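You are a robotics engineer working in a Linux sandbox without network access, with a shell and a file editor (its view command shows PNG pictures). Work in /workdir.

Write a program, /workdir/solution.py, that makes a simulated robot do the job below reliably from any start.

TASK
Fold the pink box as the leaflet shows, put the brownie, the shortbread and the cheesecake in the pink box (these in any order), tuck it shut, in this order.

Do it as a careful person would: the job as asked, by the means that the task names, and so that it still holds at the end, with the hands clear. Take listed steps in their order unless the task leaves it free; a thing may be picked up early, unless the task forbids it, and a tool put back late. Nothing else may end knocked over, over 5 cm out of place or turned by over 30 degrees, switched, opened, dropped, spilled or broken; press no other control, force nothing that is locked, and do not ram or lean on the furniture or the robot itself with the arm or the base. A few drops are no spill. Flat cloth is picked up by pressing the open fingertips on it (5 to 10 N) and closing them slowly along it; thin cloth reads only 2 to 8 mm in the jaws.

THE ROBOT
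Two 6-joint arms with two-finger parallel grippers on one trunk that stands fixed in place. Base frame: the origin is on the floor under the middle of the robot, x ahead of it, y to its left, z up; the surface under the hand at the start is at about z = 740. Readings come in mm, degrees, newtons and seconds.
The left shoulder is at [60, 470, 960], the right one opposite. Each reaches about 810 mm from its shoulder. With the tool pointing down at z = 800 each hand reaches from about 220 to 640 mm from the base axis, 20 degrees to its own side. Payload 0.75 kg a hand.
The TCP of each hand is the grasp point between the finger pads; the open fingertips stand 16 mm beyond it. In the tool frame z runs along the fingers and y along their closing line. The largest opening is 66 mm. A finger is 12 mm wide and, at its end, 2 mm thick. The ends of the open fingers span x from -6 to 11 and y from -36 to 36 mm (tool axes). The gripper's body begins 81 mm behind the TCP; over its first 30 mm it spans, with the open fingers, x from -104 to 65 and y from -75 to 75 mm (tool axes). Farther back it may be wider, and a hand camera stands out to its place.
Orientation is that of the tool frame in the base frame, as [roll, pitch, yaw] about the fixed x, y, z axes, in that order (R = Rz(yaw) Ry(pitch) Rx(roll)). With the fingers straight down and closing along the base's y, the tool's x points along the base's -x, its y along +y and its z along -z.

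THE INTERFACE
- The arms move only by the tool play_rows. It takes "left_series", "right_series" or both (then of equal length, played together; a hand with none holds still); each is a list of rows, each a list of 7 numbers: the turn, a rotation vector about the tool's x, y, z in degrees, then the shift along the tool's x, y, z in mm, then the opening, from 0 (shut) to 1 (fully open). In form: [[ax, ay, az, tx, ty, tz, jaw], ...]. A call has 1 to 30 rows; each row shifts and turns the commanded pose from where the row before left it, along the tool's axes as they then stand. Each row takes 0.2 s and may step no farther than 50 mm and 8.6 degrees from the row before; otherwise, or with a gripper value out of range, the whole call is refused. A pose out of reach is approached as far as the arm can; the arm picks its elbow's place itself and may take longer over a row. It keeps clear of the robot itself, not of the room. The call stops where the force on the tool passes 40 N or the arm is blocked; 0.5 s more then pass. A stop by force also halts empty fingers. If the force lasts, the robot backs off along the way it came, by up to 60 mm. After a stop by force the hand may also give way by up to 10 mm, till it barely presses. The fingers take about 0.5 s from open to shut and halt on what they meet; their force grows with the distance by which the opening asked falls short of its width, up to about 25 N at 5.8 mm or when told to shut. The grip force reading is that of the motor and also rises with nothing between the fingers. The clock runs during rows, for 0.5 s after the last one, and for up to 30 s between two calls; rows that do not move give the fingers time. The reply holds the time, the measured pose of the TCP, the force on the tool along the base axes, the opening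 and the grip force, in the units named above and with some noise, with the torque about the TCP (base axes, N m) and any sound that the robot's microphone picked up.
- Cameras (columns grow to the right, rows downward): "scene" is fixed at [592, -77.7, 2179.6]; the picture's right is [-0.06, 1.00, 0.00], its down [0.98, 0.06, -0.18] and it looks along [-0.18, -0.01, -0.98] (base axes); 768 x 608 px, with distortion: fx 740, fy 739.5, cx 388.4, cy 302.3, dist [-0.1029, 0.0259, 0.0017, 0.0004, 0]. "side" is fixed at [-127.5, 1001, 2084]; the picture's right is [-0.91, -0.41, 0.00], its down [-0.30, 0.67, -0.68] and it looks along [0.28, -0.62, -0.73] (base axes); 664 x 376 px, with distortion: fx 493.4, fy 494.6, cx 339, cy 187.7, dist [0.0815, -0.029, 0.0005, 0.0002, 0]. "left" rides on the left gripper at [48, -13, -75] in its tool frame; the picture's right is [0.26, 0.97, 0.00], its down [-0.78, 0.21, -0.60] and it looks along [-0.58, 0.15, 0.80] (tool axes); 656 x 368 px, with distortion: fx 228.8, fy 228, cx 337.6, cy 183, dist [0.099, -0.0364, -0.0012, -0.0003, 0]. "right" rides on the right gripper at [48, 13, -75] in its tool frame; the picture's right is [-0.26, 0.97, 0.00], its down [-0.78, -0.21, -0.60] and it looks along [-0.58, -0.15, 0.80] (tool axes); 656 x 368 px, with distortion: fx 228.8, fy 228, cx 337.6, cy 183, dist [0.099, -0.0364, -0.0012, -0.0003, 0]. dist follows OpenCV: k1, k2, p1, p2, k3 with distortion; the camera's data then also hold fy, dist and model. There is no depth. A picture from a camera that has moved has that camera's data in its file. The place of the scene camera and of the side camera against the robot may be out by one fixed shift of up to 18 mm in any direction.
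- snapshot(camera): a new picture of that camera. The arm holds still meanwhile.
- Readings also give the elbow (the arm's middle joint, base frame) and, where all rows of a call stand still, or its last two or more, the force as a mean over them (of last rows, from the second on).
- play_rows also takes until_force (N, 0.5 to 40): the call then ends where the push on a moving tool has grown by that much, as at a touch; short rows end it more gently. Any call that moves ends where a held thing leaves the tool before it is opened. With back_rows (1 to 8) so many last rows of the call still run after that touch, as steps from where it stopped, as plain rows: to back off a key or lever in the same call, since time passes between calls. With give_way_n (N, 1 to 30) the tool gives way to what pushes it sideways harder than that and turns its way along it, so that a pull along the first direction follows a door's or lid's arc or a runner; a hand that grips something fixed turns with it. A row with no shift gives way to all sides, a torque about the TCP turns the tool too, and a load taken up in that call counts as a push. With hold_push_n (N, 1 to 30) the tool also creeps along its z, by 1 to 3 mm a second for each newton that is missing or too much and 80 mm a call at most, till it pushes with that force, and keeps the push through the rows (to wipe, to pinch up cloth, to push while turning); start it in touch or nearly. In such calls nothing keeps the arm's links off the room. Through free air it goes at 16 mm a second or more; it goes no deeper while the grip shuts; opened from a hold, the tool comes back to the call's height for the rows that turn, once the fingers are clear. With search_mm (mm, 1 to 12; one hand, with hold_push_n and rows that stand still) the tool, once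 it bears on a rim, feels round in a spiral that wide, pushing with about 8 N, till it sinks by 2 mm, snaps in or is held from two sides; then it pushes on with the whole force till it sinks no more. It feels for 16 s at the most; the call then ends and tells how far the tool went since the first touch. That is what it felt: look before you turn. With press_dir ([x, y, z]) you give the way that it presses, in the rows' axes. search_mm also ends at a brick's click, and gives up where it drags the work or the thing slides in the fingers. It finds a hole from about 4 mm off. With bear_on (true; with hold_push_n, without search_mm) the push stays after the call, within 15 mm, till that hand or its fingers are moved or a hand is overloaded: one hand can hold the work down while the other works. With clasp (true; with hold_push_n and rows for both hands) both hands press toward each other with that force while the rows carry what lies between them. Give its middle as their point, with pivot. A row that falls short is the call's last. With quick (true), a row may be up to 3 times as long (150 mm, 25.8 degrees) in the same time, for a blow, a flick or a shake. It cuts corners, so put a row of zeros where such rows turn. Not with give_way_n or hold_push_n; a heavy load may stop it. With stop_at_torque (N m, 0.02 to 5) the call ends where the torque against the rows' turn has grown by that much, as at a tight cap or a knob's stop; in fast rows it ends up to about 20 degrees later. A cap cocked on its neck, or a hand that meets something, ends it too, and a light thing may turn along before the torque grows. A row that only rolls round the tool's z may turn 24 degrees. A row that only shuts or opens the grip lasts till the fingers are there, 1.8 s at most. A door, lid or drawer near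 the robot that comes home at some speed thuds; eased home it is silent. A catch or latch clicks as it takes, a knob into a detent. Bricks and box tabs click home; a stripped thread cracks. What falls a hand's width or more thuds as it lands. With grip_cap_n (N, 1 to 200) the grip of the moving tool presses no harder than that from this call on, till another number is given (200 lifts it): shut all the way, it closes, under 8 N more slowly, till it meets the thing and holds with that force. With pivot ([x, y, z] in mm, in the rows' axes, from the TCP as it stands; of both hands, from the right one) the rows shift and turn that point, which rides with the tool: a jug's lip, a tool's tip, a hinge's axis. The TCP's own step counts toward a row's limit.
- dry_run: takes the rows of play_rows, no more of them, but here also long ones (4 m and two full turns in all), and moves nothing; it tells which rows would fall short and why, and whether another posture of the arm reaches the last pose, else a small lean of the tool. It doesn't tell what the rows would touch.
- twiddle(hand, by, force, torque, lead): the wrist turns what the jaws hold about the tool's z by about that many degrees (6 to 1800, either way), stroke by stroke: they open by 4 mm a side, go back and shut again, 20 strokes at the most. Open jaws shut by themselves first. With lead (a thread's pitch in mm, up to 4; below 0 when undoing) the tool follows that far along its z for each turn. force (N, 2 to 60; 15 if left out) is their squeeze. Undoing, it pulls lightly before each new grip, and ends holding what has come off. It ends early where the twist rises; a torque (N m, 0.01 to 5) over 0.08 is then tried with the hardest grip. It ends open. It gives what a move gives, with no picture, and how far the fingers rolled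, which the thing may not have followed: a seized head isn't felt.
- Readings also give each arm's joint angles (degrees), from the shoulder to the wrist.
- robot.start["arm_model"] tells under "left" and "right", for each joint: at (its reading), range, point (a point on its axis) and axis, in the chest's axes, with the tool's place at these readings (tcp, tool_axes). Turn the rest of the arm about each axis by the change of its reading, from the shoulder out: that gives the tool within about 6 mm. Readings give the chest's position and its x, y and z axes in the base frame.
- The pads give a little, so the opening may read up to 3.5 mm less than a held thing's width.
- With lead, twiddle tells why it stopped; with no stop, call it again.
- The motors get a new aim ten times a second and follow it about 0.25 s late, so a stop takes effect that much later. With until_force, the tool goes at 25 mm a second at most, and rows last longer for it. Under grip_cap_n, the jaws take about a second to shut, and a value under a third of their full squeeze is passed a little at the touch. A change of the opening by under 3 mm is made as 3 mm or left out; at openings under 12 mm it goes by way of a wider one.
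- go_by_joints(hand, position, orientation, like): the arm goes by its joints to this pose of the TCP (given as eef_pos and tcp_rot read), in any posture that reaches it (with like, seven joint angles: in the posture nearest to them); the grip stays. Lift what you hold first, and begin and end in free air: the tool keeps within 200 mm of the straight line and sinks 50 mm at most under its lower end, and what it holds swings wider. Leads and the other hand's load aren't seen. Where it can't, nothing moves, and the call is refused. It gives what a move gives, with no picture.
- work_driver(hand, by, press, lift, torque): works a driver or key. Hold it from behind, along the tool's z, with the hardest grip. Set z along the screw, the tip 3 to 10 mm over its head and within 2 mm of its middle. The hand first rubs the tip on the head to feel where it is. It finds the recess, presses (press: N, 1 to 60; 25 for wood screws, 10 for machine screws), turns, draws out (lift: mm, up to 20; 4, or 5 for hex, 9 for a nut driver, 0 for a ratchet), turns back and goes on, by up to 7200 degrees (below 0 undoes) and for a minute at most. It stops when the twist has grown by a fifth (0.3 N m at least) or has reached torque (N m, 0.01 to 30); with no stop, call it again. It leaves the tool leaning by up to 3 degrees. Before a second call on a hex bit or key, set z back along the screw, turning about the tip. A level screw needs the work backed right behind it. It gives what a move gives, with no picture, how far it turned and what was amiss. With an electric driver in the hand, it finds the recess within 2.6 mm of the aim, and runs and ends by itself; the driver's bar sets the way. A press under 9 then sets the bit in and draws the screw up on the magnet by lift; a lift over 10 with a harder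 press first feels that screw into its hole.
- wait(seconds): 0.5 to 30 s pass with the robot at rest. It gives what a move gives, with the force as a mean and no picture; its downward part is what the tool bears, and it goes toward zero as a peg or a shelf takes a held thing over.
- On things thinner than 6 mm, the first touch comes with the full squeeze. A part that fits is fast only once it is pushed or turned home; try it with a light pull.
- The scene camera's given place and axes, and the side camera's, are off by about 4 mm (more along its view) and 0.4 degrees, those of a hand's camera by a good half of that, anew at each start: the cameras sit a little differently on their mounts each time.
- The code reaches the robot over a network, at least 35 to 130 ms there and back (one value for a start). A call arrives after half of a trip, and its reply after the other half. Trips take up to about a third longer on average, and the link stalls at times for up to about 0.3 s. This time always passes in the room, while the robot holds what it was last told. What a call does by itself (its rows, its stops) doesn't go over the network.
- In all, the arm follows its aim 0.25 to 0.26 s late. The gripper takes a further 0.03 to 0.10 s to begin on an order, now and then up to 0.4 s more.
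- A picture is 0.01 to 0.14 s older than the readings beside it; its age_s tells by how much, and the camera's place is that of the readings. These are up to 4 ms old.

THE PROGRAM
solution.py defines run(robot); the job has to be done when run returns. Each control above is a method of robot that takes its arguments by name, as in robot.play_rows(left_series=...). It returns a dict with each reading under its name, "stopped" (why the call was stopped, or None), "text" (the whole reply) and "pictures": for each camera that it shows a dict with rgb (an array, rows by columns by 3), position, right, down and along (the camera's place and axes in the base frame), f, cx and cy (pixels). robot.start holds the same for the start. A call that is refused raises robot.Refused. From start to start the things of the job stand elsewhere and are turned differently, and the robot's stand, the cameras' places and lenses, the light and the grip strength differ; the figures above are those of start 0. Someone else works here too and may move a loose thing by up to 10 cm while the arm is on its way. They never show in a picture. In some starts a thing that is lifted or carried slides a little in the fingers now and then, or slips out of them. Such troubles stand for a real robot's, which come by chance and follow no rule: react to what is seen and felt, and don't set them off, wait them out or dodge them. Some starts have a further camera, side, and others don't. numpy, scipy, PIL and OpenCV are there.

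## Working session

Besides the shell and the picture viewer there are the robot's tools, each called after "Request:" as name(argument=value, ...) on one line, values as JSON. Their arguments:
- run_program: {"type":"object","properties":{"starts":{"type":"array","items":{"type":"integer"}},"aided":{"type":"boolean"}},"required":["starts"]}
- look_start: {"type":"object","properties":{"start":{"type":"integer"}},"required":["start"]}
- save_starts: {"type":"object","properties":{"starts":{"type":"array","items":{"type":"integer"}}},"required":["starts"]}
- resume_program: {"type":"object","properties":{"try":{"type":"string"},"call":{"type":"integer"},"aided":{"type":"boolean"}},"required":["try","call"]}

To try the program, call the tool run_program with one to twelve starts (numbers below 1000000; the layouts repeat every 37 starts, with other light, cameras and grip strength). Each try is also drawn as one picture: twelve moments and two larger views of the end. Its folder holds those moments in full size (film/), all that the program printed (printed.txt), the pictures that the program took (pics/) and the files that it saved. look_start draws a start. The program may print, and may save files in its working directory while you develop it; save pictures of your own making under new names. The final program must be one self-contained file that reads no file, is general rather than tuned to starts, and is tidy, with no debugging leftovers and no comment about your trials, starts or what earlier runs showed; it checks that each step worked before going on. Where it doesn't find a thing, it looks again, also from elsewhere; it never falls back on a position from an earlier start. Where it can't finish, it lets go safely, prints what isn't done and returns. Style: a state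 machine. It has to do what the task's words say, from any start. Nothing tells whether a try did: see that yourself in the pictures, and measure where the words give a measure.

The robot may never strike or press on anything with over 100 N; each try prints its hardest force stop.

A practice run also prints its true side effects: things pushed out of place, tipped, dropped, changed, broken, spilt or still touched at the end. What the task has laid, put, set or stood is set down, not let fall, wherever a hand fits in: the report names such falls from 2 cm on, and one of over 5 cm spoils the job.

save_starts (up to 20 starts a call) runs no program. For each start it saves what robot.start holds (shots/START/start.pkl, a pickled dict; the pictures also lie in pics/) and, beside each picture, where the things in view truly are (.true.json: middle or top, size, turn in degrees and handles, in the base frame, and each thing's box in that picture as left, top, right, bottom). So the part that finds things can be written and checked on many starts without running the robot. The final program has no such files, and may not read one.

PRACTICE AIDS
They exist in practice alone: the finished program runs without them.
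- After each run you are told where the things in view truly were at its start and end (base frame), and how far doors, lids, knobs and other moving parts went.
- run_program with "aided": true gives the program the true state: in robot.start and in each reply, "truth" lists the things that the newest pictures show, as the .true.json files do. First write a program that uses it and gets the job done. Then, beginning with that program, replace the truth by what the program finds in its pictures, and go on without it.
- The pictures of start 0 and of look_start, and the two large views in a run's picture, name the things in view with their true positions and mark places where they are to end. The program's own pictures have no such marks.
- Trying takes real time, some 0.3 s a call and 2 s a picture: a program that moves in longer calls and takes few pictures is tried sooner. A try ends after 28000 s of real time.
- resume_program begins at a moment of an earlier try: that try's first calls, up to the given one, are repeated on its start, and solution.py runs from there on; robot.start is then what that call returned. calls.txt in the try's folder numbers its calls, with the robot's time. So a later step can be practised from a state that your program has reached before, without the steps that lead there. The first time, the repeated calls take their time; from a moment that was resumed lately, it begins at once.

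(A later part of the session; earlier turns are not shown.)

View /tmp/a.png

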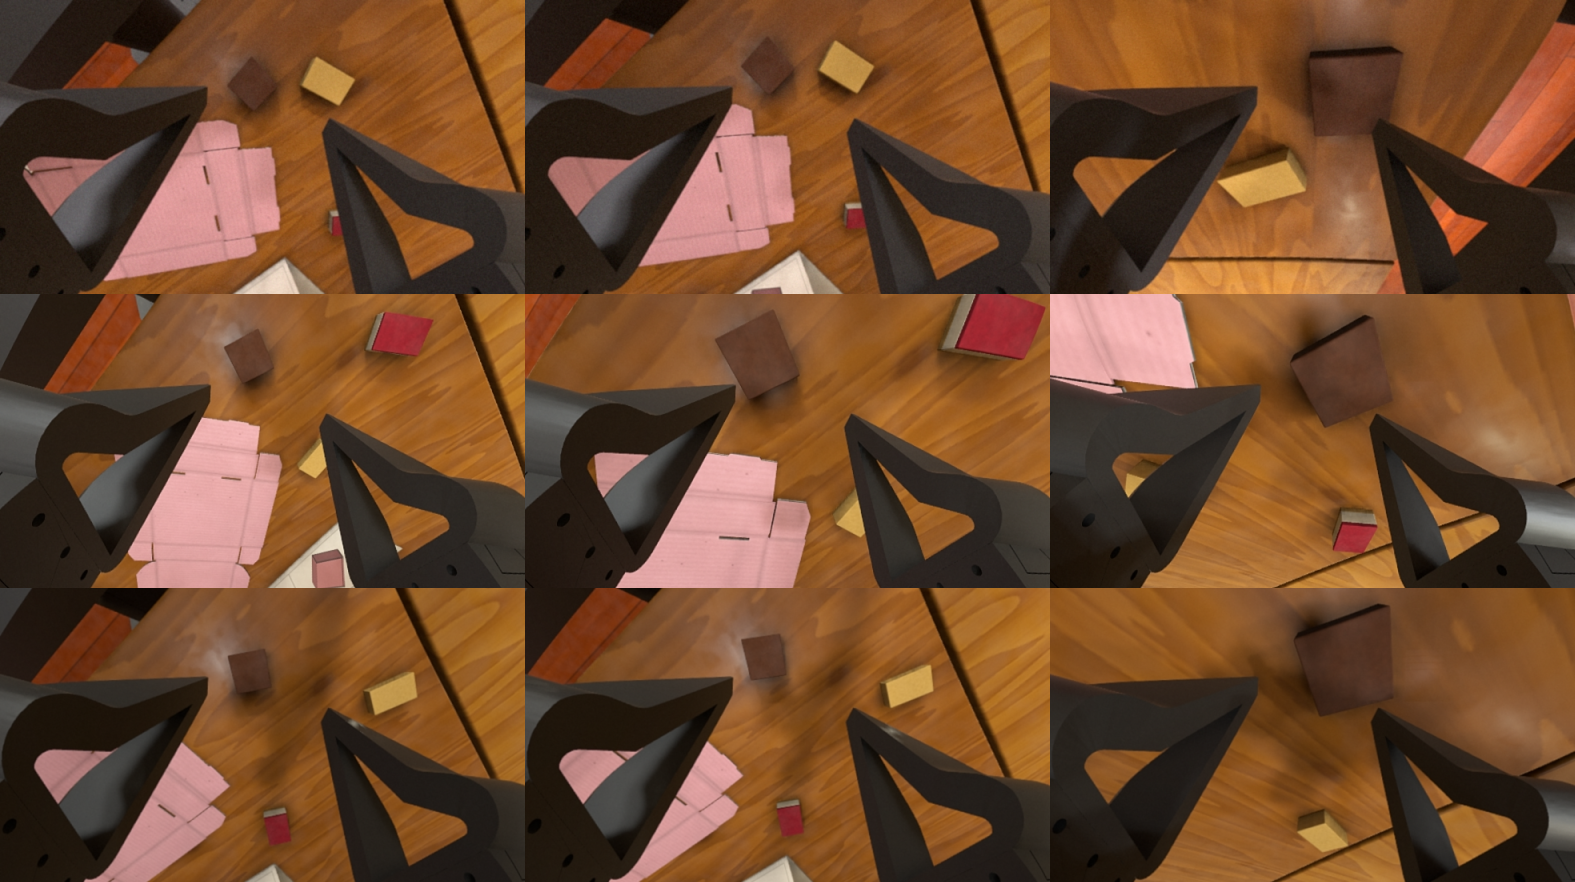

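```bash
cd /workdir; python3 dev/dy.py 082_start1 570 619 r FL LID | awk 'length>0' | cut -c1-175 | grep -v "F \[[-0-9 ]*\]/\[0 0 0\].*w 6[56]" | head -48
```

```text
570 1388s r tips [-320.2 -2.3 3.1] [-349.3 -2.3 23.3] miss [5.5 -2.1 -5.1] w 35.4/36 gf 0 F [-4 2 4]/[6 0 -20] | box [13 0 0] FL=8 LID=0
571 1389s r tips [-318.9 -2.3 3.4] [-344.9 -2.2 27.5] miss [6.1 -2.1 -5.7] w 35.4/36 gf 0 F [-4 3 5]/[6 0 -20] | box [14 0 0] FL=8 LID=-0
572 1396s r tips [-317.9 -2.7 3.3] [-343.8 -2.6 27.4] miss [7.1 -2.5 -5.8] w 35.4/36 gf 0 F [-4 2 4]/[6 0 -20] | box [15 0 0] FL=8 LID=-0
573 1398s r tips [-315. -3.6 49.6] [-376.1 -3. 74.3] miss [-2.2 -3.1 -0.8] w 65.9/66 gf 0 F [3 -3 -3]/[0 0 0] | box [17 16 3] FL=8 LID=0
574 1403s r tips [-276.7 16.5 152.3] [-276.8 -49.4 154.1] miss [-3. -4.8 -1.3] w 65.9/66 gf 0 F [-3 3 0]/[0 0 0] | box [17 16 3] FL=8 LID=0
576 1406s r tips [-390.8 20. 163.9] [-391.2 -45.9 164.3] miss [-1.5 -1.2 -2.2] w 65.9/66 gf 0 F [1 -4 -1]/[0 0 0] | box [17 16 3] FL=8 LID=0
579 1411s r tips [-313.4 -1.8 16.7] [-367.1 -4.5 11.1] miss [-1.6 -0. -0.9] w 54.0/52 gf 0 F [0 0 2]/[0 0 0] | box [17 16 3] FL=8 LID=0
580 1412s r tips [-312.5 -1.4 17. ] [-366.2 -3.8 11.3] miss [-0.7 0.5 -0.6] w 54.0/52 gf 0 F [-2 4 2]/[0 0 0] | box [17 16 3] FL=8 LID=0
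581 1413s r tips [-312.2 -1.9 17.4] [-365.9 -4.9 12. ] miss [-0.3 -0.2 -0.1] w 54.0/52 gf 0 F [-2 3 0]/[0 0 0] | box [17 16 3] FL=8 LID=0
582 1416s r tips [-302.3 -1.5 2.1] [-353.8 -4.2 -0. ] miss [-0.5 -0.3 -0.7] w 51.6/52 gf 1 F [-4 4 11]/[3 0 -20] | box [19 16 3] FL=8 LID=-0
583 1420s r tips [-300.9 -2.1 2.4] [-350.5 -4.8 3. ] miss [1.9 -0.8 -0.6] w 49.7/0 gf 10 F [-7 4 13]/[6 0 -20] | box [21 17 3] FL=12 LID=-0
584 1423s r tips [-302.9 -3.7 2.9] [-343.5 -5.7 17.6] miss [2.8 -2.2 -1.7] w 43.2/40 gf 6 F [-8 4 11]/[6 0 -20] | box [25 17 3] FL=33 LID=0
585 1424s r tips [-301.4 -3.3 3.2] [-337.4 -5.4 21.6] miss [5.1 -1.9 -2.9] w 40.5/40 gf 2 F [-6 3 7]/[6 0 -20] | box [30 18 3] FL=35 LID=0
586 1425s r tips [-300.5 -3.4 3.7] [-332.6 -5.2 26.1] miss [6.1 -2. -3.5] w 39.2/40 gf 0 F [-3 2 5]/[6 0 -20] | box [31 18 3] FL=14 LID=0
587 1426s r tips [-300.6 -3.5 3.5] [-329.1 -5. 29.9] miss [5.4 -2. -4.5] w 38.9/40 gf 0 F [-4 3 6]/[6 0 -20] | box [31 18 3] FL=14 LID=0
588 1432s r tips [-299.9 -3.7 3.5] [-328.3 -5.2 30.1] miss [6.2 -2.3 -4.3] w 38.9/40 gf 0 F [-5 3 7]/[6 0 -20] | box [31 18 3] FL=14 LID=0
589 1435s r tips [-296.2 -4.8 49.7] [-357.1 -7.7 74.7] miss [-1. -3.8 -0.6] w 65.9/66 gf 0 F [3 -4 -3]/[0 0 0] | box [34 17 4] FL=14 LID=-0
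590 1439s r tips [-259.6 17.5 152.9] [-256.1 -48.3 154.6] miss [-2.3 -5.1 -0.7] w 65.9/66 gf 0 F [-4 3 -1]/[0 0 0] | box [34 17 4] FL=14 LID=-0
592 1442s r tips [-373.3 15. 165.2] [-369.9 -50.8 165.7] miss [-0.4 -1.4 -0.7] w 65.9/66 gf 0 F [1 -5 -1]/[0 0 0] | box [34 17 4] FL=14 LID=-0
595 1448s r tips [-18.1 118.4 56.2] [-16.2 88.5 57.6] miss [-5.4 -4. -3.6] w 30.0/30 gf 0 F [1 1 2]/[0 0 0] | box [34 17 4] FL=14? LID=-0?
596 1449s r tips [-18.8 120. 56.6] [-17. 90.1 57.7] miss [-6.1 -2.4 -3.4] w 30.0/30 gf 0 F [-6 2 2]/[0 0 0] | box [34 17 4] FL=14? LID=-0?
597 1450s r tips [-14.6 120.4 59.7] [-12.7 90.5 60.7] miss [-1.9 -2. -0.3] w 30.0/30 gf 0 F [-6 2 1]/[0 0 0] | box [34 17 4] FL=14? LID=-0?
598 1451s r tips [-12.3 122. 60.9] [-10.4 92. 61.6] miss [0.4 -0.4 0.8] w 30.0/30 gf 0 F [-5 3 2]/[0 0 0] | box [34 17 4] FL=14? LID=-0?
599 1454s r tips [-12.9 105.4 26.8] [-12.8 103.5 26.9] miss [-1.1 -2.3 -1.6] w 1.9/0 gf 33 F [1 1 4]/[0 0 0] | box [33 14 3] FL=14? LID=-0?
600 1455s r tips [-50. 71.5 26.7] [-49.8 69.6 26.7] miss [2.3 -1.7 -1.8] w 1.9/0 gf 34 F [6 -3 -3]/[0 0 0] | box [-3 -20 4] FL=14? LID=-0?
601 1456s r tips [-49.5 71.2 27.5] [-49.3 69.3 27.5] miss [-0.6 -2.7 -1. ] w 1.9/0 gf 33 F [-5 3 1]/[0 0 0] | box [-3 -20 4] FL=14? LID=-0?
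602 1459s r tips [-49.3 85.4 70.3] [-47.4 57.7 70.9] miss [0.5 -2.4 -2.9] w 27.8/28 gf 0 F [0 -1 -3]/[0 0 0] | box [-3 -20 4] FL=14? LID=-0?
603 1462s r tips [-275. -15.6 151.6] [-270.3 -81.4 151.4] miss [3. -1.5 -0.6] w 65.9/66 gf 0 F [5 -4 -1]/[0 0 0] | box [-3 -20 4] FL=14 LID=0
605 1466s r tips [-389. -27.4 164.8] [-384.1 -93.1 165.1] miss [4.6 -5.1 1.1] w 65.9/66 gf 0 F [2 -4 0]/[0 0 0] | box [-3 -20 4] FL=14 LID=0
608 1472s r tips [-340. -47.8 27.2] [-382.5 -50.7 15.1] miss [5.5 -5.8 0.5] w 44.3/44 gf 0 F [0 0 2]/[0 0 0] | box [-3 -20 4] FL=14 LID=0
609 1473s r tips [-341.8 -46.2 26.5] [-384.4 -48.8 14.7] miss [3.6 -4. -0.1] w 44.3/44 gf 0 F [1 -4 -3]/[0 0 0] | box [-3 -20 4] FL=14 LID=0
610 1474s r tips [-344.5 -44. 26.4] [-387.2 -46.4 14.7] miss [0.8 -1.7 -0.1] w 44.3/44 gf 0 F [1 -5 -4]/[0 0 0] | box [-3 -20 4] FL=14 LID=0
611 1475s r tips [-346.5 -43.6 26.7] [-389.2 -46.1 15.3] miss [-1.2 -1.3 0.3] w 44.3/44 gf 0 F [-1 -4 -2]/[0 0 0] | box [-3 -20 4] FL=14 LID=0
612 1476s r tips [-346.1 -43.1 26.7] [-388.8 -45.7 15.3] miss [-0.7 -0.9 0.3] w 44.3/44 gf 0 F [0 -3 -2]/[0 0 0] | box [-3 -20 4] FL=14 LID=0
613 1479s r tips [-328.9 -41.8 14.6] [-371.6 -44.5 3. ] miss [-1.7 -0.8 0.1] w 44.3/44 gf 0 F [-2 4 2]/[0 0 0] | box [-2 -20 4] FL=14 LID=0
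614 1480s r tips [-349.5 -43.7 9.1] [-368.5 -44.9 4. ] miss [1.2 -1.2 1. ] w 19.7/20 gf 0 F [1 -1 1]/[0 0 0] | box [6 -20 4] FL=14 LID=-0
615 1485s r tips [-354.1 -43.4 32.4] [-354.1 -43.4 32.4] miss [-0.9 -0.8 1.3] w 0.0/0 gf 24 F [0 0 -4]/[0 0 0] | box [8 -20 4] FL=13 LID=-0
616 1486s r tips [-354.5 -45. 34.5] [-354.5 -45. 34.5] miss [-0.5 -1.6 2.1] w 0.0/0 gf 24 F [1 -3 -4]/[0 0 0] | box [8 -20 4] FL=13 LID=-0
617 1489s r tips [-366.5 -43.3 99.7] [-366.5 -43.3 99.7] miss [-0.8 0.7 -1.1] w 0.0/0 gf 24 F [0 0 -3]/[0 0 0] | box [8 -20 4] FL=13 LID=-0
618 1494s r tips [-395.7 -24.2 163.8] [-391.7 -90. 163.7] miss [-1.8 -0.4 0.3] w 65.9/66 gf 0 F [-1 1 -3]/[0 0 0] | box [8 -20 4] FL=13 LID=-0
```

```bash
cd /workdir; python3 dev/dy.py 082_start10 574 603 l FW RIM IW | cut -c1-165; echo; python3 dev/dy.py 082_start10 618 668 l FW RIM IW | cut -c1-165 | awk 'NR<=12 || NR>=38'
```

```text
574 1230s l tips [597.2 126.1 255.8] [531.5 126.1 256.5] miss [3.1 3.8 -3.8] w 65.7/66 gf 0 F [-1 -2 1]/[0 0 0] | box [0 0 0] FW=1 RIM=3 IW=61
575 1235s l tips [197.8 58.7 50.3] [170.3 58.8 63.2] miss [4.2 -3. 0.6] w 30.3/30 gf 0 F [3 3 1]/[0 0 0] | box [0 0 0] FW=1 RIM=3 IW=61
576 1236s l tips [195. 61.2 50.6] [167.6 61.2 63.4] miss [1.5 -0.5 0.8] w 30.3/30 gf 0 F [4 3 1]/[0 0 0] | box [0 0 0] FW=1 RIM=3 IW=61
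577 1237s l tips [193.2 62.4 49.9] [165.9 62.5 62.9] miss [-0.3 0.7 0.2] w 30.3/30 gf 0 F [4 4 2]/[0 0 0] | box [0 0 0] FW=1 RIM=3 IW=61
578 1240s l tips [167.1 57.8 26.6] [165.2 57.8 27.5] miss [-0.1 -4. -0.1] w 2.1/0 gf 22 F [4 1 3]/[0 0 0] | box [0 0 0] FW=-0 RIM=3 IW=62
579 1242s l tips [132.4 57.1 72.1] [130.3 57.1 71.7] miss [3.4 -4.6 -1. ] w 2.1/0 gf 22 F [8 3 -3]/[-2 0 2] | box [0 0 0] FW=45 RIM=3 IW=54
580 1247s l tips [131.7 57.2 72.4] [129.7 57.2 72. ] miss [2.7 -4.6 -0.7] w 2.1/0 gf 22 F [7 1 -3]/[-2 0 2] | box [0 0 0] FW=46 RIM=3 IW=53
581 1250s l tips [169.1 63. 94.6] [141.2 62.8 95.7] miss [1.8 1.1 -1.6] w 27.9/28 gf 0 F [-1 1 -3]/[0 0 0] | box [0 0 0] FW=22 RIM=3 IW=61
582 1255s l tips [178.9 57.9 22.3] [127.2 58.5 63.3] miss [1.4 -3.6 -0. ] w 66.0/66 gf 0 F [4 2 2]/[0 0 0] | box [0 0 0] FW=22 RIM=3 IW=61
583 1256s l tips [176.5 60. 22.9] [124.7 60.3 63.8] miss [-1. -1.7 0.5] w 66.0/66 gf 0 F [-1 -1 -2]/[0 0 0] | box [0 0 0] FW=22 RIM=3 IW=61
584 1257s l tips [178.7 62. 21.3] [126.5 62.8 61.7] miss [0.9 0.6 -1.3] w 66.0/66 gf 0 F [-2 -3 -3]/[0 0 0] | box [0 0 0] FW=22 RIM=3 IW=61
585 1258s l tips [177.8 61.5 23.1] [125.8 61.7 63.7] miss [0.1 -0.2 0.5] w 66.0/66 gf 0 F [0 0 -3]/[0 0 0] | box [0 0 0] FW=22 RIM=3 IW=61
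586 1264s l tips [99.3 61.7 48.4] [47.3 61.9 89.1] miss [-0.3 0. 0.1] w 66.0/66 gf 0 F [7 3 2]/[-3 0 0] | box [0 0 0] FW=88 RIM=3 IW=61
587 1265s l tips [96. 65.6 46.7] [62.2 65.5 76.9] miss [-2.4 3.8 -2.1] w 45.3/45 gf 0 F [-2 -3 -1]/[-3 0 0] | box [-2 0 1] FW=88 RIM=3 IW=63
588 1267s l tips [96. 63.5 45.6] [59.3 63.7 60.4] miss [-2.5 1.8 1.1] w 39.6/38 gf 0 F [6 2 3]/[-3 0 -3] | box [-2 0 1] FW=89 RIM=6 IW=86
589 1269s l tips [94. 63. 48.8] [59.3 62.9 51.2] miss [-4.4 1.2 10. ] w 34.8/34 gf 4 F [10 7 15]/[-2 0 -6] | box [-2 0 1] FW=91 RIM=8 IW=98
590 1272s l tips [93.8 62.6 47.1] [61.1 62.4 47.7] miss [-7.5 0.8 18.4] w 32.7/27 gf 13 F [12 9 22]/[-1 0 -6] | box [-2 0 1] FW=91 RIM=9 IW=104
591 1277s l tips [93.6 62.5 40.3] [64.2 62.3 40.5] miss [-6.2 0.6 11.4] w 29.4/27 gf 12 F [6 4 16]/[-1 0 -6] | box [-2 0 1] FW=90 RIM=14 IW=114
592 1280s l tips [94.7 62.6 40.1] [73.7 62.5 40.7] miss [-9.2 0.8 9.4] w 21.0/0 gf 18 F [-9 -2 6]/[0 0 -4] | box [-2 0 1] FW=90 RIM=18 IW=121
593 1285s l tips [94. 62.5 39.9] [79. 62.4 40.2] miss [-7. 0.7 9.1] w 15.0/0 gf 22 F [-5 -1 8]/[0 0 -4] | box [-2 0 1] FW=90 RIM=25 IW=127
594 1289s l tips [94.1 62.4 39.9] [80.6 62.3 40.2] miss [-6.1 0.6 9.1] w 13.5/0 gf 20 F [-5 0 7]/[0 0 -4] | box [-2 0 1] FW=90 RIM=30 IW=126
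595 1294s l tips [94.3 62.3 40. ] [81.4 62.2 40.2] miss [-5.7 0.5 9.1] w 12.9/0 gf 18 F [-4 0 6]/[0 0 -4] | box [-1 0 1] FW=90 RIM=32 IW=126
596 1298s l tips [94.4 62.4 40. ] [81.8 62.3 40.2] miss [-5.4 0.6 9.1] w 12.6/0 gf 17 F [-3 0 5]/[0 0 -4] | box [-1 0 1] FW=90 RIM=33 IW=127
597 1303s l tips [94.5 62.3 40. ] [82.2 62.2 40.2] miss [-5.2 0.5 9.1] w 12.3/0 gf 17 F [-3 1 6]/[0 0 -4] | box [-1 0 1] FW=90 RIM=33 IW=127
598 1306s l tips [108.6 64.7 87.5] [46.5 64.5 110. ] miss [0.6 2.8 -2.2] w 66.0/66 gf 0 F [-6 -3 -3]/[0 0 0] | box [-1 0 1] FW=51 RIM=17 IW=76
599 1308s l tips [108.9 64.5 87.7] [46.8 64.3 110.2] miss [0.9 2.6 -2. ] w 66.0/66 gf 0 F [-6 -2 -2]/[0 0 0] | box [-2 7 2] FW=50 RIM=17 IW=76
600 1310s l tips [109.1 64.5 88. ] [47. 64.1 110.5] miss [1.1 2.5 -1.7] w 66.0/66 gf 0 F [-5 -2 -2]/[0 0 0] | box [-2 7 2] FW=50 RIM=17 IW=76
601 1315s l tips [109.6 64. 88.9] [47.5 63.7 111.3] miss [1.6 2.1 -0.9] w 66.0/66 gf 0 F [-4 -2 -3]/[0 0 0] | box [-2 7 2] FW=50 RIM=17 IW=76
602 1320s l tips [83.4 50.5 158.2] [83.7 -15.4 162.7] miss [-0.9 -2. -0.3] w 66.0/66 gf 0 F [1 1 0]/[0 0 0] | box [-2 7 2] FW=50 RIM=17 IW=76

618 1354s l tips [161.4 62.9 44. ] [109.3 63. 84.5] miss [-0.1 1.1 -0.5] w 66.0/66 gf 0 F [1 1 -1]/[0 0 0] | box [0 0 0] FW=50 RIM=17 IW=76
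619 1359s l tips [100.1 61.2 51.4] [48. 61.3 91.9] miss [0.5 -0.5 3. ] w 66.0/66 gf 0 F [7 2 4]/[-3 0 0] | box [1 0 0] FW=88 RIM=17 IW=76
620 1360s l tips [95.4 62.1 53.6] [62.2 61.9 84. ] miss [-2.7 0.2 5. ] w 45.0/45 gf 0 F [-2 -3 1]/[-3 0 0] | box [0 0 1] FW=91 RIM=16 IW=74
621 1362s l tips [95.3 61.3 53. ] [59. 61.3 67.4] miss [-3. -0.5 8.3] w 39.0/38 gf 1 F [8 4 8]/[-3 0 -3] | box [0 0 1] FW=92 RIM=16 IW=74
622 1364s l tips [93.6 61. 54.5] [58.3 60.5 57. ] miss [-5.1 -1. 15.8] w 35.4/34 gf 4 F [14 9 20]/[-2 0 -6] | box [-1 0 1] FW=93 RIM=16 IW=77
623 1366s l tips [93.6 60.6 53.9] [59.5 60.1 54.6] miss [-8.4 -1.4 25.4] w 34.2/27 gf 20 F [14 9 25]/[-1 0 -6] | box [-1 0 1] FW=92 RIM=13 IW=85
624 1372s l tips [94. 60.4 53. ] [61.9 59.8 53.4] miss [-7. -1.7 24.3] w 32.1/27 gf 10 F [13 9 24]/[-1 0 -6] | box [-1 0 1] FW=92 RIM=14 IW=88
625 1374s l tips [94.3 60.4 53.2] [73.3 60. 53.8] miss [-9.6 -1.6 22.7] w 21.0/0 gf 21 F [0 3 16]/[0 0 -4] | box [-1 -1 1] FW=91 RIM=10 IW=99
626 1379s l tips [94.3 60. 53.2] [85. 59.8 53.3] miss [-3.8 -1.8 22.4] w 9.3/0 gf 22 F [6 7 19]/[0 0 -4] | box [-1 -1 1] FW=90 RIM=20 IW=119
627 1383s l tips [94.2 59.8 53.2] [85.2 59.6 53.3] miss [-3.7 -2.1 22.4] w 9.0/0 gf 22 F [6 6 20]/[0 0 -4] | box [-1 -1 1] FW=90 RIM=20 IW=121
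628 1388s l tips [94.1 59.6 53.2] [85.7 59.4 53.3] miss [-3.5 -2.3 22.4] w 8.4/0 gf 22 F [6 7 19]/[0 0 -4] | box [-1 -1 1] FW=90 RIM=20 IW=125
629 1392s l tips [93.4 59.2 54.2] [81.4 59. 54.5] miss [-6. -1. 24.] w 12.0/0 gf 22 F [7 7 16]/[0 0 0] | box [-2 -2 0] FW=91 RIM=18 IW=111
655 1453s l tips [90.2 53.1 54.6] [80. 52.9 55.1] miss [-8.3 -7.1 24.6] w 10.2/0 gf 2 F [3 1 8]/[0 0 0] | box [-7 -8 1] FW=89 RIM=28 IW=111
656 1457s l tips [90. 52.8 54.4] [80.1 52.7 54.9] miss [-8.3 -7.4 24.3] w 9.9/0 gf 11 F [4 3 9]/[0 0 0] | box [-7 -8 1] FW=89 RIM=28 IW=112
657 1461s l tips [89.9 52.8 54.5] [80. 52.7 55. ] miss [-8.4 -7.4 24.4] w 9.9/0 gf 8 F [2 2 9]/[0 0 0] | box [-7 -8 1] FW=89 RIM=28 IW=112
658 1465s l tips [89.7 52.7 54.5] [79.8 52.6 55. ] miss [-8.6 -7.5 24.4] w 9.9/0 gf 4 F [1 3 11]/[0 0 0] | box [-7 -8 1] FW=89 RIM=28 IW=112
659 1468s l tips [89.5 52.6 54.5] [79.6 52.5 55. ] miss [-8.8 -7.6 24.4] w 9.9/0 gf 5 F [1 2 10]/[0 0 0] | box [-7 -8 1] FW=89 RIM=28 IW=111
660 1471s l tips [89.9 52.5 54.4] [80. 52.4 54.9] miss [-8.4 -7.7 24.3] w 9.9/0 gf 5 F [2 3 11]/[0 0 0] | box [-7 -9 1] FW=89 RIM=28 IW=111
661 1473s l tips [119.8 54.1 46.2] [54.1 53.3 48.5] miss [-6.4 -6.4 17. ] w 65.7/66 gf 0 F [0 0 2]/[0 0 0] | box [-7 -9 1] FW=88 RIM=26 IW=90
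662 1479s l tips [121.2 54.3 45.1] [55.5 53.5 47.2] miss [-5.1 -6.2 15.8] w 65.7/66 gf 0 F [0 -1 2]/[0 0 0] | box [-7 -9 1] FW=88 RIM=28 IW=90
663 1481s l tips [126. 57.2 92.4] [60.3 55.5 92.9] miss [-0.2 -3.8 2.3] w 65.7/66 gf 0 F [0 1 -3]/[0 0 0] | box [-7 -9 1] FW=88 RIM=28 IW=89
664 1485s l tips [125.3 56.9 94. ] [59.6 55.1 94.6] miss [-1. -4.2 3.9] w 65.7/66 gf 0 F [-1 0 -4]/[0 0 0] | box [-18 -7 1] FW=53 RIM=17 IW=77
665 1490s l tips [125.7 56.3 95.4] [60.1 54.4 96.1] miss [-0.5 -4.8 5.4] w 65.7/66 gf 0 F [0 0 -3]/[0 0 0] | box [-18 -7 1] FW=53 RIM=17 IW=76
666 1496s l tips [81. 51.4 175.7] [82.9 -13.8 183.5] miss [6.1 -5.9 1.7] w 65.7/66 gf 0 F [6 3 -1]/[0 0 0] | box [-18 -7 1] FW=53 RIM=17 IW=76
668 1503s l tips [152.5 -49.1 182.2] [136. 14.5 180. ] miss [7.2 -7.4 -2.8] w 65.7/66 gf 0 F [-7 -6 0]/[0 0 0] | box [-18 -7 1] FW=53 RIM=17 IW=76
```

```bash
cd /workdir; python3 dev/dy.py 082_start10 1762 1773 lr BW LID FL | sed -E 's/\] \[[-0-9. ]*\] miss/] miss/; s/ gf [0-9]+//g' | cut -c1-220; echo;  python3 dev/dy.py 082_start10 1818 1832 lr BW LID FL fw nw| sed -E 's/\] \[[-0-9. ]*\] miss/] miss/; s/ gf [0-9]+//g' | cut -c1-230; echo;  python3 dev/dy.py 082_start10 1954 1968 lr BW LID FL fw nw| sed -E 's/\] \[[-0-9. ]*\] miss/] miss/; s/ gf [0-9]+//g' | cut -c1-230
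```

```text
1762 4235s l tips [99.1 -6.4 30. ] miss [-0.2 -0.2 -0.2] w 0.0/0 F [3 1 3]/[0 0 0] r tips [-141.6 4.8 94.4] [-184.2 4.8 44. ] miss [-0.4 -1.1 0.4] w 66.0/66 F [-1 1 1]/[0 0 0] | box [0 0 0] BW=52 LID=49 FL=61?
1763 4236s l tips [99. -6.4 30. ] miss [-0.3 -0.2 -0.2] w 0.0/0 F [3 2 2]/[0 0 0] r tips [-141.4 6.8 93.8] [-183.9 6.6 43.3] miss [-0.1 0.7 -0.3] w 66.0/66 F [-1 4 2]/[0 0 0] | box [0 0 0] BW=52 LID=49 FL=61?
1764 4238s l tips [98.9 -6.5 29.9] miss [-0.4 -0.3 -0.3] w 0.0/0 F [2 1 2]/[0 0 0] r tips [-87.8 3.4 91.7] [-130.6 3.3 41.5] miss [-1.7 -2.6 -2.2] w 66.0/66 F [-3 4 2]/[0 0 0] | box [-1 0 0] BW=70 LID=55 FL=61?
1765 4241s l tips [98.8 -6.6 29.8] miss [-0.5 -0.4 -0.4] w 0.0/0 F [2 2 2]/[0 0 0] r tips [-51.1 2.6 79.3] [-102.7 2.9 38.1] miss [-3.7 -3.2 -6. ] w 66.0/66 F [-2 0 -3]/[0 0 0] | box [-1 0 0] BW=87 LID=66 FL=61
1766 4243s l tips [159.5 -2.1 72.4] miss [-4.4 4.1 0.2] w 0.0/0 F [-2 -3 -3]/[0 0 0] r tips [-51. 2.6 79.7] [-102.6 2.6 38.6] miss [-3.5 -3.4 -5.5] w 66.0/66 F [-1 0 -2]/[0 0 0] | box [-1 0 0] BW=87 LID=66 FL=61
1767 4247s l tips [160.1 -1.7 72.5] miss [-3.9 4.5 0.3] w 0.0/0 F [-2 -3 -3]/[0 0 0] r tips [-40.5 5.9 71.7] [-99.3 5.7 41.7] miss [-0.6 -0.2 -2.4] w 66.0/66 F [-5 4 2]/[2 0 0] | box [2 1 -1] BW=90 LID=72 FL=61
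1768 4248s l tips [141.1 -5.8 115.9] miss [0.3 0.4 2. ] w 0.0/0 F [1 0 -4]/[0 0 0] r tips [-40.4 5.9 71.6] [-99.2 5.6 41.7] miss [-0.5 -0.2 -2.4] w 66.0/66 F [-3 3 2]/[2 0 0] | box [2 1 0] BW=90 LID=72 FL=61
1769 4250s l tips [105.9 -4.5 108.7] miss [0.1 1.7 1.7] w 0.0/0 F [3 3 2]/[0 0 0] r tips [-40.3 5.9 71.6] [-99.1 5.6 41.7] miss [-0.4 -0.2 -2.4] w 66.0/66 F [-4 4 3]/[2 0 0] | box [2 1 -1] BW=90 LID=72 FL=61
1770 4254s l tips [81.7 -11.4 89.7] miss [5.5 -5.2 0.2] w 0.0/0 F [11 4 4]/[-3 0 0] r tips [-43.4 4.3 70.4] [-102.5 4.1 41.1] miss [-3.6 -1.7 -3.4] w 66.0/66 F [-7 4 4]/[2 0 0] | box [-1 -2 -2] BW=86 LID=81 FL=78
1771 4255s l tips [78.8 -13.6 86.4] miss [-0.1 -7.4 15.3] w 0.0/0 F [13 4 19]/[-3 0 0] r tips [-44.4 -0.2 65.4] [-105.8 0.3 42. ] miss [-7.3 -5.9 -2.5] w 65.7/66 F [-12 7 7]/[2 0 0] | box [-5 -4 -1] BW=86 LID=82 FL=75
1772 4257s l tips [77.8 -17.1 86.6] miss [-1.8 -10.9 30.9] w 0.0/0 F [4 2 3]/[-3 0 0] r tips [-45.8 -3. 65.6] [-108.5 -2.7 47.1] miss [-10.3 -8.8 2.7] w 65.4/66 F [1 -1 4]/[2 0 0] | box [-6 -8 -2] BW=86 LID=81 FL=74
1773 4258s l tips [78. -17.1 86.5] miss [0.2 0. -0. ] w 0.0/0 F [3 2 2]/[0 0 0] r tips [-45.8 -3.2 65.5] [-108.9 -2.3 47. ] miss [-0.2 0.1 -0.1] w 65.7/66 F [-7 4 10]/[0 0 0] | box [-6 -8 -2] BW=86 LID=81 FL=74

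1818 4365s l tips [99.7 -8.6 29.6] miss [0.4 -2.4 -0.6] w 0.0/0 F [2 2 2]/[0 0 0] r tips [-141.1 5.5 93.9] [-183.4 5.5 43.2] miss [0.3 -0.4 -0.2] w 66.0/66 F [1 0 1]/[0 0 0] | box [0 0 0] BW=51 LID=49 FL=63? fw=89 nw=94
1819 4367s l tips [99.5 -8.7 29.6] miss [0.2 -2.5 -0.6] w 0.0/0 F [2 3 2]/[0 0 0] r tips [-89. 1.6 96.2] [-131.5 1.7 45.7] miss [-2.8 -4.3 2.2] w 66.0/66 F [-3 3 2]/[0 0 0] | box [0 0 0] BW=69 LID=53 FL=63? fw=89 nw=94
1820 4370s l tips [99.4 -8.9 29.3] miss [0.1 -2.7 -0.8] w 0.0/0 F [2 1 2]/[0 0 0] r tips [-50.9 -1.1 87.2] [-101.5 -1.2 44.8] miss [-3. -7.1 1.4] w 66.0/66 F [-3 0 -4]/[0 0 0] | box [-1 0 0] BW=87 LID=58 FL=63 fw=89 nw=94?
1821 4373s l tips [163.5 -4.1 70.1] miss [-0.4 2.1 -2.1] w 0.0/0 F [-3 -3 -4]/[0 0 0] r tips [-49.9 -1.4 88.3] [-100.7 -1.8 46.1] miss [-2.1 -7.6 2.6] w 66.0/66 F [0 -1 -2]/[0 0 0] | box [1 0 0] BW=87 LID=58 FL=63? fw=89 nw=94
1822 4376s l tips [163.9 -3.6 70.2] miss [-0. 2.6 -2. ] w 0.0/0 F [-2 -3 -4]/[0 0 0] r tips [-38. 0.2 83.1] [-95.9 -0.2 51.3] miss [2.3 -5.9 8.2] w 66.0/66 F [-4 4 3]/[2 0 0] | box [7 0 0] BW=86 LID=66 FL=63 fw=89 nw=94?
1823 4377s l tips [141.8 -6.4 111.7] miss [1.9 -0.2 -1.4] w 0.0/0 F [2 0 -4]/[0 0 0] r tips [-37.9 0.2 83.1] [-95.8 -0.2 51.3] miss [2.4 -6. 8.2] w 66.0/66 F [-4 4 2]/[2 0 0] | box [6 0 0] BW=86 LID=66 FL=63 fw=89 nw=94
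1824 4379s l tips [105.4 -7. 105.2] miss [0.4 -0.8 -0.9] w 0.0/0 F [2 4 2]/[0 0 0] r tips [-37.7 0.3 83. ] [-95.6 -0.2 51.2] miss [2.6 -5.9 8.1] w 66.0/66 F [-4 4 1]/[2 0 0] | box [6 0 0] BW=86 LID=66 FL=63 fw=89 nw=94?
1825 4383s l tips [80.4 -8.1 84.1] miss [4.2 -1.9 -5.3] w 0.0/0 F [6 3 1]/[-3 0 0] r tips [-37.6 -0. 83.3] [-95.2 -0.5 51.7] miss [2.9 -6.2 8.5] w 65.7/66 F [-6 3 4]/[2 0 0] | box [6 0 0] BW=87 LID=65 FL=97 fw=89 nw=94?
1826 4384s l tips [80.4 -5.2 68.1] miss [1.5 1. -3. ] w 0.0/0 F [1 0 1]/[-3 0 0] r tips [-35. -0. 78.5] [-95.3 -0.5 52.3] miss [2.7 -6.2 9.4] w 65.7/66 F [-7 5 4]/[2 0 0] | box [7 1 1] BW=86 LID=70 FL=100 fw=89 nw=94?
1827 4386s l tips [81.7 -4.7 53.1] miss [2. 1.5 -2.6] w 0.0/0 F [1 1 1]/[-3 0 0] r tips [-31.2 -0.5 73.9] [-93.5 -0.8 53.1] miss [4.5 -6.6 10. ] w 65.7/66 F [-7 6 4]/[2 0 0] | box [7 1 1] BW=87 LID=74 FL=104 fw=89 nw=94?
1828 4390s l tips [139.9 -3.3 101.7] miss [0.2 2.9 -4. ] w 0.0/0 F [-3 -4 -2]/[0 0 0] r tips [-30.8 -0.7 73.4] [-93.4 -1.1 52.5] miss [4.8 -6.9 9.5] w 66.0/66 F [-4 4 2]/[2 0 0] | box [8 1 2] BW=86 LID=76 FL=64 fw=89 nw=94
1829 4393s l tips [140.1 -3. 101.8] miss [0.4 3.2 -3.9] w 0.0/0 F [-2 -3 -2]/[0 0 0] r tips [-79.3 -1.5 134.3] [-142.2 -1.3 114. ] miss [-3.9 -7.4 0.6] w 66.0/66 F [5 -5 -1]/[0 0 0] | box [8 1 2] BW=59 LID=54 FL=63 fw=89 nw=94
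1830 4397s l tips [140.4 -3.1 102.2] miss [0.7 3.1 -3.5] w 0.0/0 F [-1 -3 -4]/[0 0 0] r tips [-474.7 79. 246.6] [-540.7 78.3 244.6] miss [-9. -2.6 -14.3] w 66.0/66 F [1 -3 1]/[0 0 0] | box [8 1 2] BW=52? LID=49 FL=63 fw=89 nw=94
1831 4404s l tips [129.9 -44.5 216.2] miss [0.8 1.4 -3.4] w 66.0/66 F [4 6 -1]/[0 0 0] r tips [-474.9 79.8 246.2] [-540.8 79.1 244.1] miss [-9.2 -1.8 -14.8] w 66.0/66 F [0 -3 0]/[0 0 0] | box [8 1 2] BW=52? LID=49 FL=63 fw=89 nw=9

1954 4703s l tips [100.7 -7.8 29.8] miss [1.2 -1.6 -0.1] w 0.6/0 F [3 3 2]/[0 0 0] r tips [-90. 5.2 92.1] [-132.6 5.3 41.6] miss [-3.8 -0.7 -2. ] w 66.0/66 F [-4 4 2]/[0 0 0] | box [0 0 0] BW=69 LID=54 FL=65? fw=89 nw=94
1955 4706s l tips [100.5 -8. 29.9] miss [1.1 -1.8 -0.1] w 0.3/0 F [3 2 1]/[0 0 0] r tips [-52.1 2.1 84.6] [-102.8 2. 42.4] miss [-4.2 -3.9 -1.1] w 66.0/66 F [-3 1 -1]/[0 0 0] | box [0 0 0] BW=86 LID=62 FL=65 fw=89 nw=94?
1956 4708s l tips [163.2 -1.6 72.5] miss [-1. 4.6 0.5] w 0.6/0 F [-3 -3 -3]/[0 0 0] r tips [-51.9 2.1 84.9] [-102.6 1.8 42.7] miss [-4. -4. -0.8] w 66.0/66 F [-3 1 -1]/[0 0 0] | box [-1 0 0] BW=86 LID=62 FL=65 fw=89 nw=94
1957 4712s l tips [163.6 -1.2 72.6] miss [-0.7 5. 0.6] w 0.6/0 F [-2 -3 -4]/[0 0 0] r tips [-38.6 4.3 77.7] [-96.6 3.6 46.1] miss [1.7 -2. 2.9] w 66.0/66 F [-5 4 2]/[2 0 0] | box [5 1 0] BW=87 LID=69 FL=65 fw=89 nw=94?
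1958 4713s l tips [140.9 -4.6 113.1] miss [1.1 1.6 0.7] w 0.6/0 F [0 -2 -2]/[0 0 0] r tips [-38.5 4.3 77.6] [-96.5 3.6 46. ] miss [1.8 -2. 2.8] w 66.0/66 F [-5 4 1]/[2 0 0] | box [5 1 0] BW=87 LID=69 FL=65 fw=89 nw=94
1959 4715s l tips [104.1 -5. 104.6] miss [-0.7 1.2 -0.8] w 0.6/0 F [4 4 1]/[0 0 0] r tips [-38.4 4.3 77.5] [-96.4 3.6 46.1] miss [1.9 -2. 2.8] w 66.0/66 F [-5 4 2]/[2 0 0] | box [5 1 0] BW=87 LID=69 FL=65 fw=89 nw=94?
1960 4718s l tips [78.6 -7.8 87.8] miss [2.3 -1.6 -1.5] w 0.3/0 F [6 3 3]/[-3 0 0] r tips [-38.9 4.4 77.1] [-97. 3.5 45.7] miss [1.3 -2. 2.3] w 66.0/66 F [-5 4 4]/[2 0 0] | box [5 1 0] BW=86 LID=71 FL=110 fw=89 nw=94?
1961 4720s l tips [80.3 -4.4 70.2] miss [1.3 1.8 -0.8] w 0.3/0 F [3 1 3]/[-3 0 0] r tips [-37.7 3.5 71.7] [-98.5 2.7 46. ] miss [-0.2 -2.9 2.7] w 66.0/66 F [-7 4 2]/[2 0 0] | box [3 2 0] BW=86 LID=77 FL=110 fw=89 nw=94?
1962 4722s l tips [80.5 -4.1 55.2] miss [0.8 2.1 -0.4] w 0.3/0 F [2 0 3]/[-3 0 0] r tips [-36.1 2.2 66.5] [-98.8 1.9 45.9] miss [-0.6 -3.9 2.6] w 66.0/66 F [-7 5 2]/[2 0 0] | box [2 1 0] BW=86 LID=81 FL=110 fw=89 nw=94?
1963 4726s l tips [140.5 -2.1 103. ] miss [0.6 4.1 -2.5] w 0.6/0 F [-2 -3 -3]/[0 0 0] r tips [-34.1 1.9 66.9] [-96.8 1.6 46.5] miss [1.4 -4.2 3.1] w 66.0/66 F [-6 4 2]/[2 0 0] | box [4 2 1] BW=86 LID=81 FL=91 fw=89 nw=94
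1964 4728s l tips [140.8 -1.9 103.1] miss [0.9 4.3 -2.4] w 0.6/0 F [-2 -3 -2]/[0 0 0] r tips [-78.4 3.3 129.5] [-141.3 3.3 109.5] miss [-3. -2.6 -4.1] w 66.0/66 F [5 -5 -2]/[0 0 0] | box [4 2 1] BW=86 LID=81 FL=91 fw=89 nw=94?
1965 4733s l tips [140.9 -1.7 102.9] miss [1. 4.5 -2.6] w 0.6/0 F [-2 -3 -3]/[0 0 0] r tips [-495.5 96.8 246.6] [-561.4 98.1 243.6] miss [-4.2 -5. -14.8] w 66.0/66 F [0 -4 1]/[0 0 0] | box [4 2 1] BW=86? LID=81 FL=91 fw=89 nw=94
1966 4740s l tips [134.1 -47.4 216.8] miss [4.8 -1.5 -3.2] w 66.0/66 F [4 4 -1]/[0 0 0] r tips [-495.6 97.6 246.2] [-561.5 98.9 243.2] miss [-4.3 -4.2 -15.2] w 66.0/66 F [1 -3 1]/[0 0 0] | box [4 2 1] BW=86? LID=81 FL=91 fw=89 nw=
1968 4746s l tips [62. 38.9 219.1] miss [5.1 -3.3 -1.9] w 66.0/66 F [6 4 -2]/[0 0 0] r tips [-495.8 98. 245.9] [-561.7 99.4 242.9] miss [-4.5 -3.7 -15.5] w 66.0/66 F [0 -2 0]/[0 0 0] | box [4 2 1] BW=86? LID=81 FL=91 fw=89 nw=94
```

```bash
cd /workdir; f() { python3 dev/dy.py $1 $2 $3 r $4 | grep -v "/\[0 0 0\]" | sed -E 's/^[0-9]+ [0-9]+s r tips //; s/miss \[[-0-9. ]*\] //; s/\/\[[-0-9 ]*\]//' | head -5; echo; }; f 082_start1 549 560 FL; f 082_start1 565 572 FL; f 082_start1 477 490 fw; f 082_start1 189 203 NS; f 082_start1 100 114 FS; f 082_start10 1138 1150 FL; f 082_start1 765 778 nw; f 082_start10 1294 1306 nw
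```

```text
[-318.1 0.9 2.2] [-370.4 1. -0.2] w 52.4/52 gf 0 F [-3 2 7] | box [3 0 0] FL=0
[-319.9 0.5 2. ] [-366.3 0.5 2.3] w 46.4/0 gf 10 F [-5 2 13] | box [7 -1 0] FL=4
[-318.9 -0.2 3. ] [-353.4 -0.4 14.9] w 36.5/36 gf 0 F [-2 2 2] | box [10 -2 -1] FL=0
[-316.7 0.3 3.8] [-349.6 0. 20.1] w 36.7/36 gf 0 F [-3 3 2] | box [10 -2 -1] FL=0
[-315.7 -0.5 3.8] [-345.8 -0.5 24.4] w 36.5/36 gf 0 F [-3 4 3] | box [11 -3 0] FL=0

[-321.8 0.3 2.2] [-373.9 0.8 -0. ] w 52.1/52 gf 0 F [-6 4 11] | box [0 0 0] FL=0
[-321. -0.2 2.2] [-366.9 -0.2 2.9] w 45.9/0 gf 10 F [-6 5 13] | box [6 1 0] FL=4
[-322. -1.7 3. ] [-359.7 -1.6 16.3] w 40.0/36 gf 9 F [-5 3 7] | box [11 0 0] FL=22
[-321.9 -1.7 3.6] [-356.5 -1.8 21.4] w 38.9/36 gf 6 F [-5 2 4] | box [11 0 0] FL=24
[-320.2 -2.3 3.1] [-349.3 -2.3 23.3] w 35.4/36 gf 0 F [-4 2 4] | box [13 0 0] FL=8

[-246.9 -74.2 1.7] [-247.2 -126.2 -0.9] w 52.1/52 gf 0 F [2 -9 15] | box [1 1 -1] fw=0
[-247.3 -71.2 2. ] [-247.8 -122.8 2.1] w 51.6/0 gf 9 F [2 -11 15] | box [1 3 -1] fw=4
[-247.5 -69.1 2.7] [-247.7 -109.6 16.4] w 42.7/42 gf 0 F [-1 -4 18] | box [1 3 -2] fw=4
[-247.2 -69. 2.8] [-247.8 -107.3 22. ] w 42.9/42 gf 0 F [0 -2 19] | box [1 3 -2] fw=4
[-247. -68.5 3.1] [-247.8 -103.9 27. ] w 42.7/42 gf 0 F [-1 -4 15] | box [1 3 -2] fw=4

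[-54.9 141.9 -0.1] [-54.6 82.8 2.3] w 59.1/60 gf 0 F [-4 9 14] | box [0 -1 0] NS=1
[-53.9 135.5 2.6] [-53.9 78.8 2.3] w 56.7/0 gf 10 F [-3 8 12] | box [0 -6 0] NS=4
[-53.6 128.7 20.2] [-53.5 79.9 2.9] w 51.8/47 gf 6 F [-1 6 12] | box [1 -9 0] NS=24
[-53.6 123.2 23.7] [-53.6 82.3 2.9] w 45.9/47 gf 0 F [-1 7 10] | box [0 -12 0] NS=7
[-54. 118.8 28.9] [-53.9 81.4 2.7] w 45.6/47 gf 0 F [-1 7 8] | box [0 -12 0] NS=7

[-55.7 -78.3 2.1] [-55.5 -138.4 -0.8] w 60.2/60 gf 1 F [2 -8 14] | box [0 5 0] FS=0
[-56.5 -75.5 2.3] [-56.7 -133.8 2.1] w 58.3/0 gf 10 F [1 -10 16] | box [0 9 0] FS=3
[-56.9 -74.3 2.8] [-57.4 -128.2 21.4] w 57.0/48 gf 10 F [2 -8 16] | box [0 10 0] FS=25
[-56.3 -74.9 3. ] [-56.8 -118.3 24.8] w 48.6/48 gf 0 F [-1 0 18] | box [0 9 0] FS=7
[-56.2 -74.7 3.1] [-56.4 -114.4 30.3] w 48.1/48 gf 0 F [1 -4 16] | box [0 9 0] FS=7

[-317.6 -1.3 2.7] [-369.4 -1.3 0.3] w 51.9/52 gf 0 F [-3 3 10] | box [4 -1 0] FL=0
[-318.5 -1.3 2.7] [-367.7 -1.4 3.2] w 49.2/0 gf 11 F [-6 2 12] | box [6 0 0] FL=4
[-317.9 -1.8 3.3] [-354.6 -1.9 15.9] w 38.7/39 gf 0 F [-3 2 3] | box [11 -2 0] FL=3
[-317.2 -2.1 3.6] [-351.4 -2.2 21.1] w 38.4/39 gf 0 F [-3 4 6] | box [11 -2 0] FL=3
[-313.9 -3.3 3.8] [-345.8 -3.3 25.7] w 38.7/39 gf 0 F [-2 2 2] | box [12 -2 0] FL=3

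[-242. 125.7 -0.5] [-242.3 74.2 2. ] w 51.6/52 gf 0 F [-3 5 12] | box [0 -1 1] nw=1
[-242. 124.2 2.4] [-242.3 73.4 2.2] w 50.8/0 gf 10 F [-2 7 8] | box [0 -2 1] nw=4
[-241.4 119.6 19. ] [-241.8 72.9 2.8] w 49.4/41 gf 10 F [-4 9 16] | box [0 -3 1] nw=27
[-240.9 115.3 23.5] [-241.3 76.3 3.1] w 44.0/41 gf 7 F [-1 10 16] | box [1 -5 0] nw=34
[-240.4 109.2 25.2] [-241.1 77.3 3. ] w 38.9/41 gf 0 F [-2 8 14] | box [1 -7 1] nw=13

[-238.4 127.2 -0.3] [-238.4 76.3 2.2] w 51.0/52 gf 0 F [-3 8 15] | box [1 -2 1] nw=1
[-238.8 119.4 2.4] [-238.8 77.7 2.2] w 41.7/0 gf 10 F [-1 6 11] | box [1 -7 1] nw=5
[-239.4 112.5 15.8] [-239.1 74.4 2.9] w 40.2/32 gf 11 F [-1 6 8] | box [0 -9 1] nw=23
[-239.3 109.9 21.1] [-239.1 74. 3. ] w 40.2/32 gf 10 F [-1 6 8] | box [0 -9 1] nw=31
[-239. 106.9 26.2] [-238.8 73.8 3.4] w 40.2/32 gf 10 F [-1 6 8] | box [0 -9 1] nw=39
```

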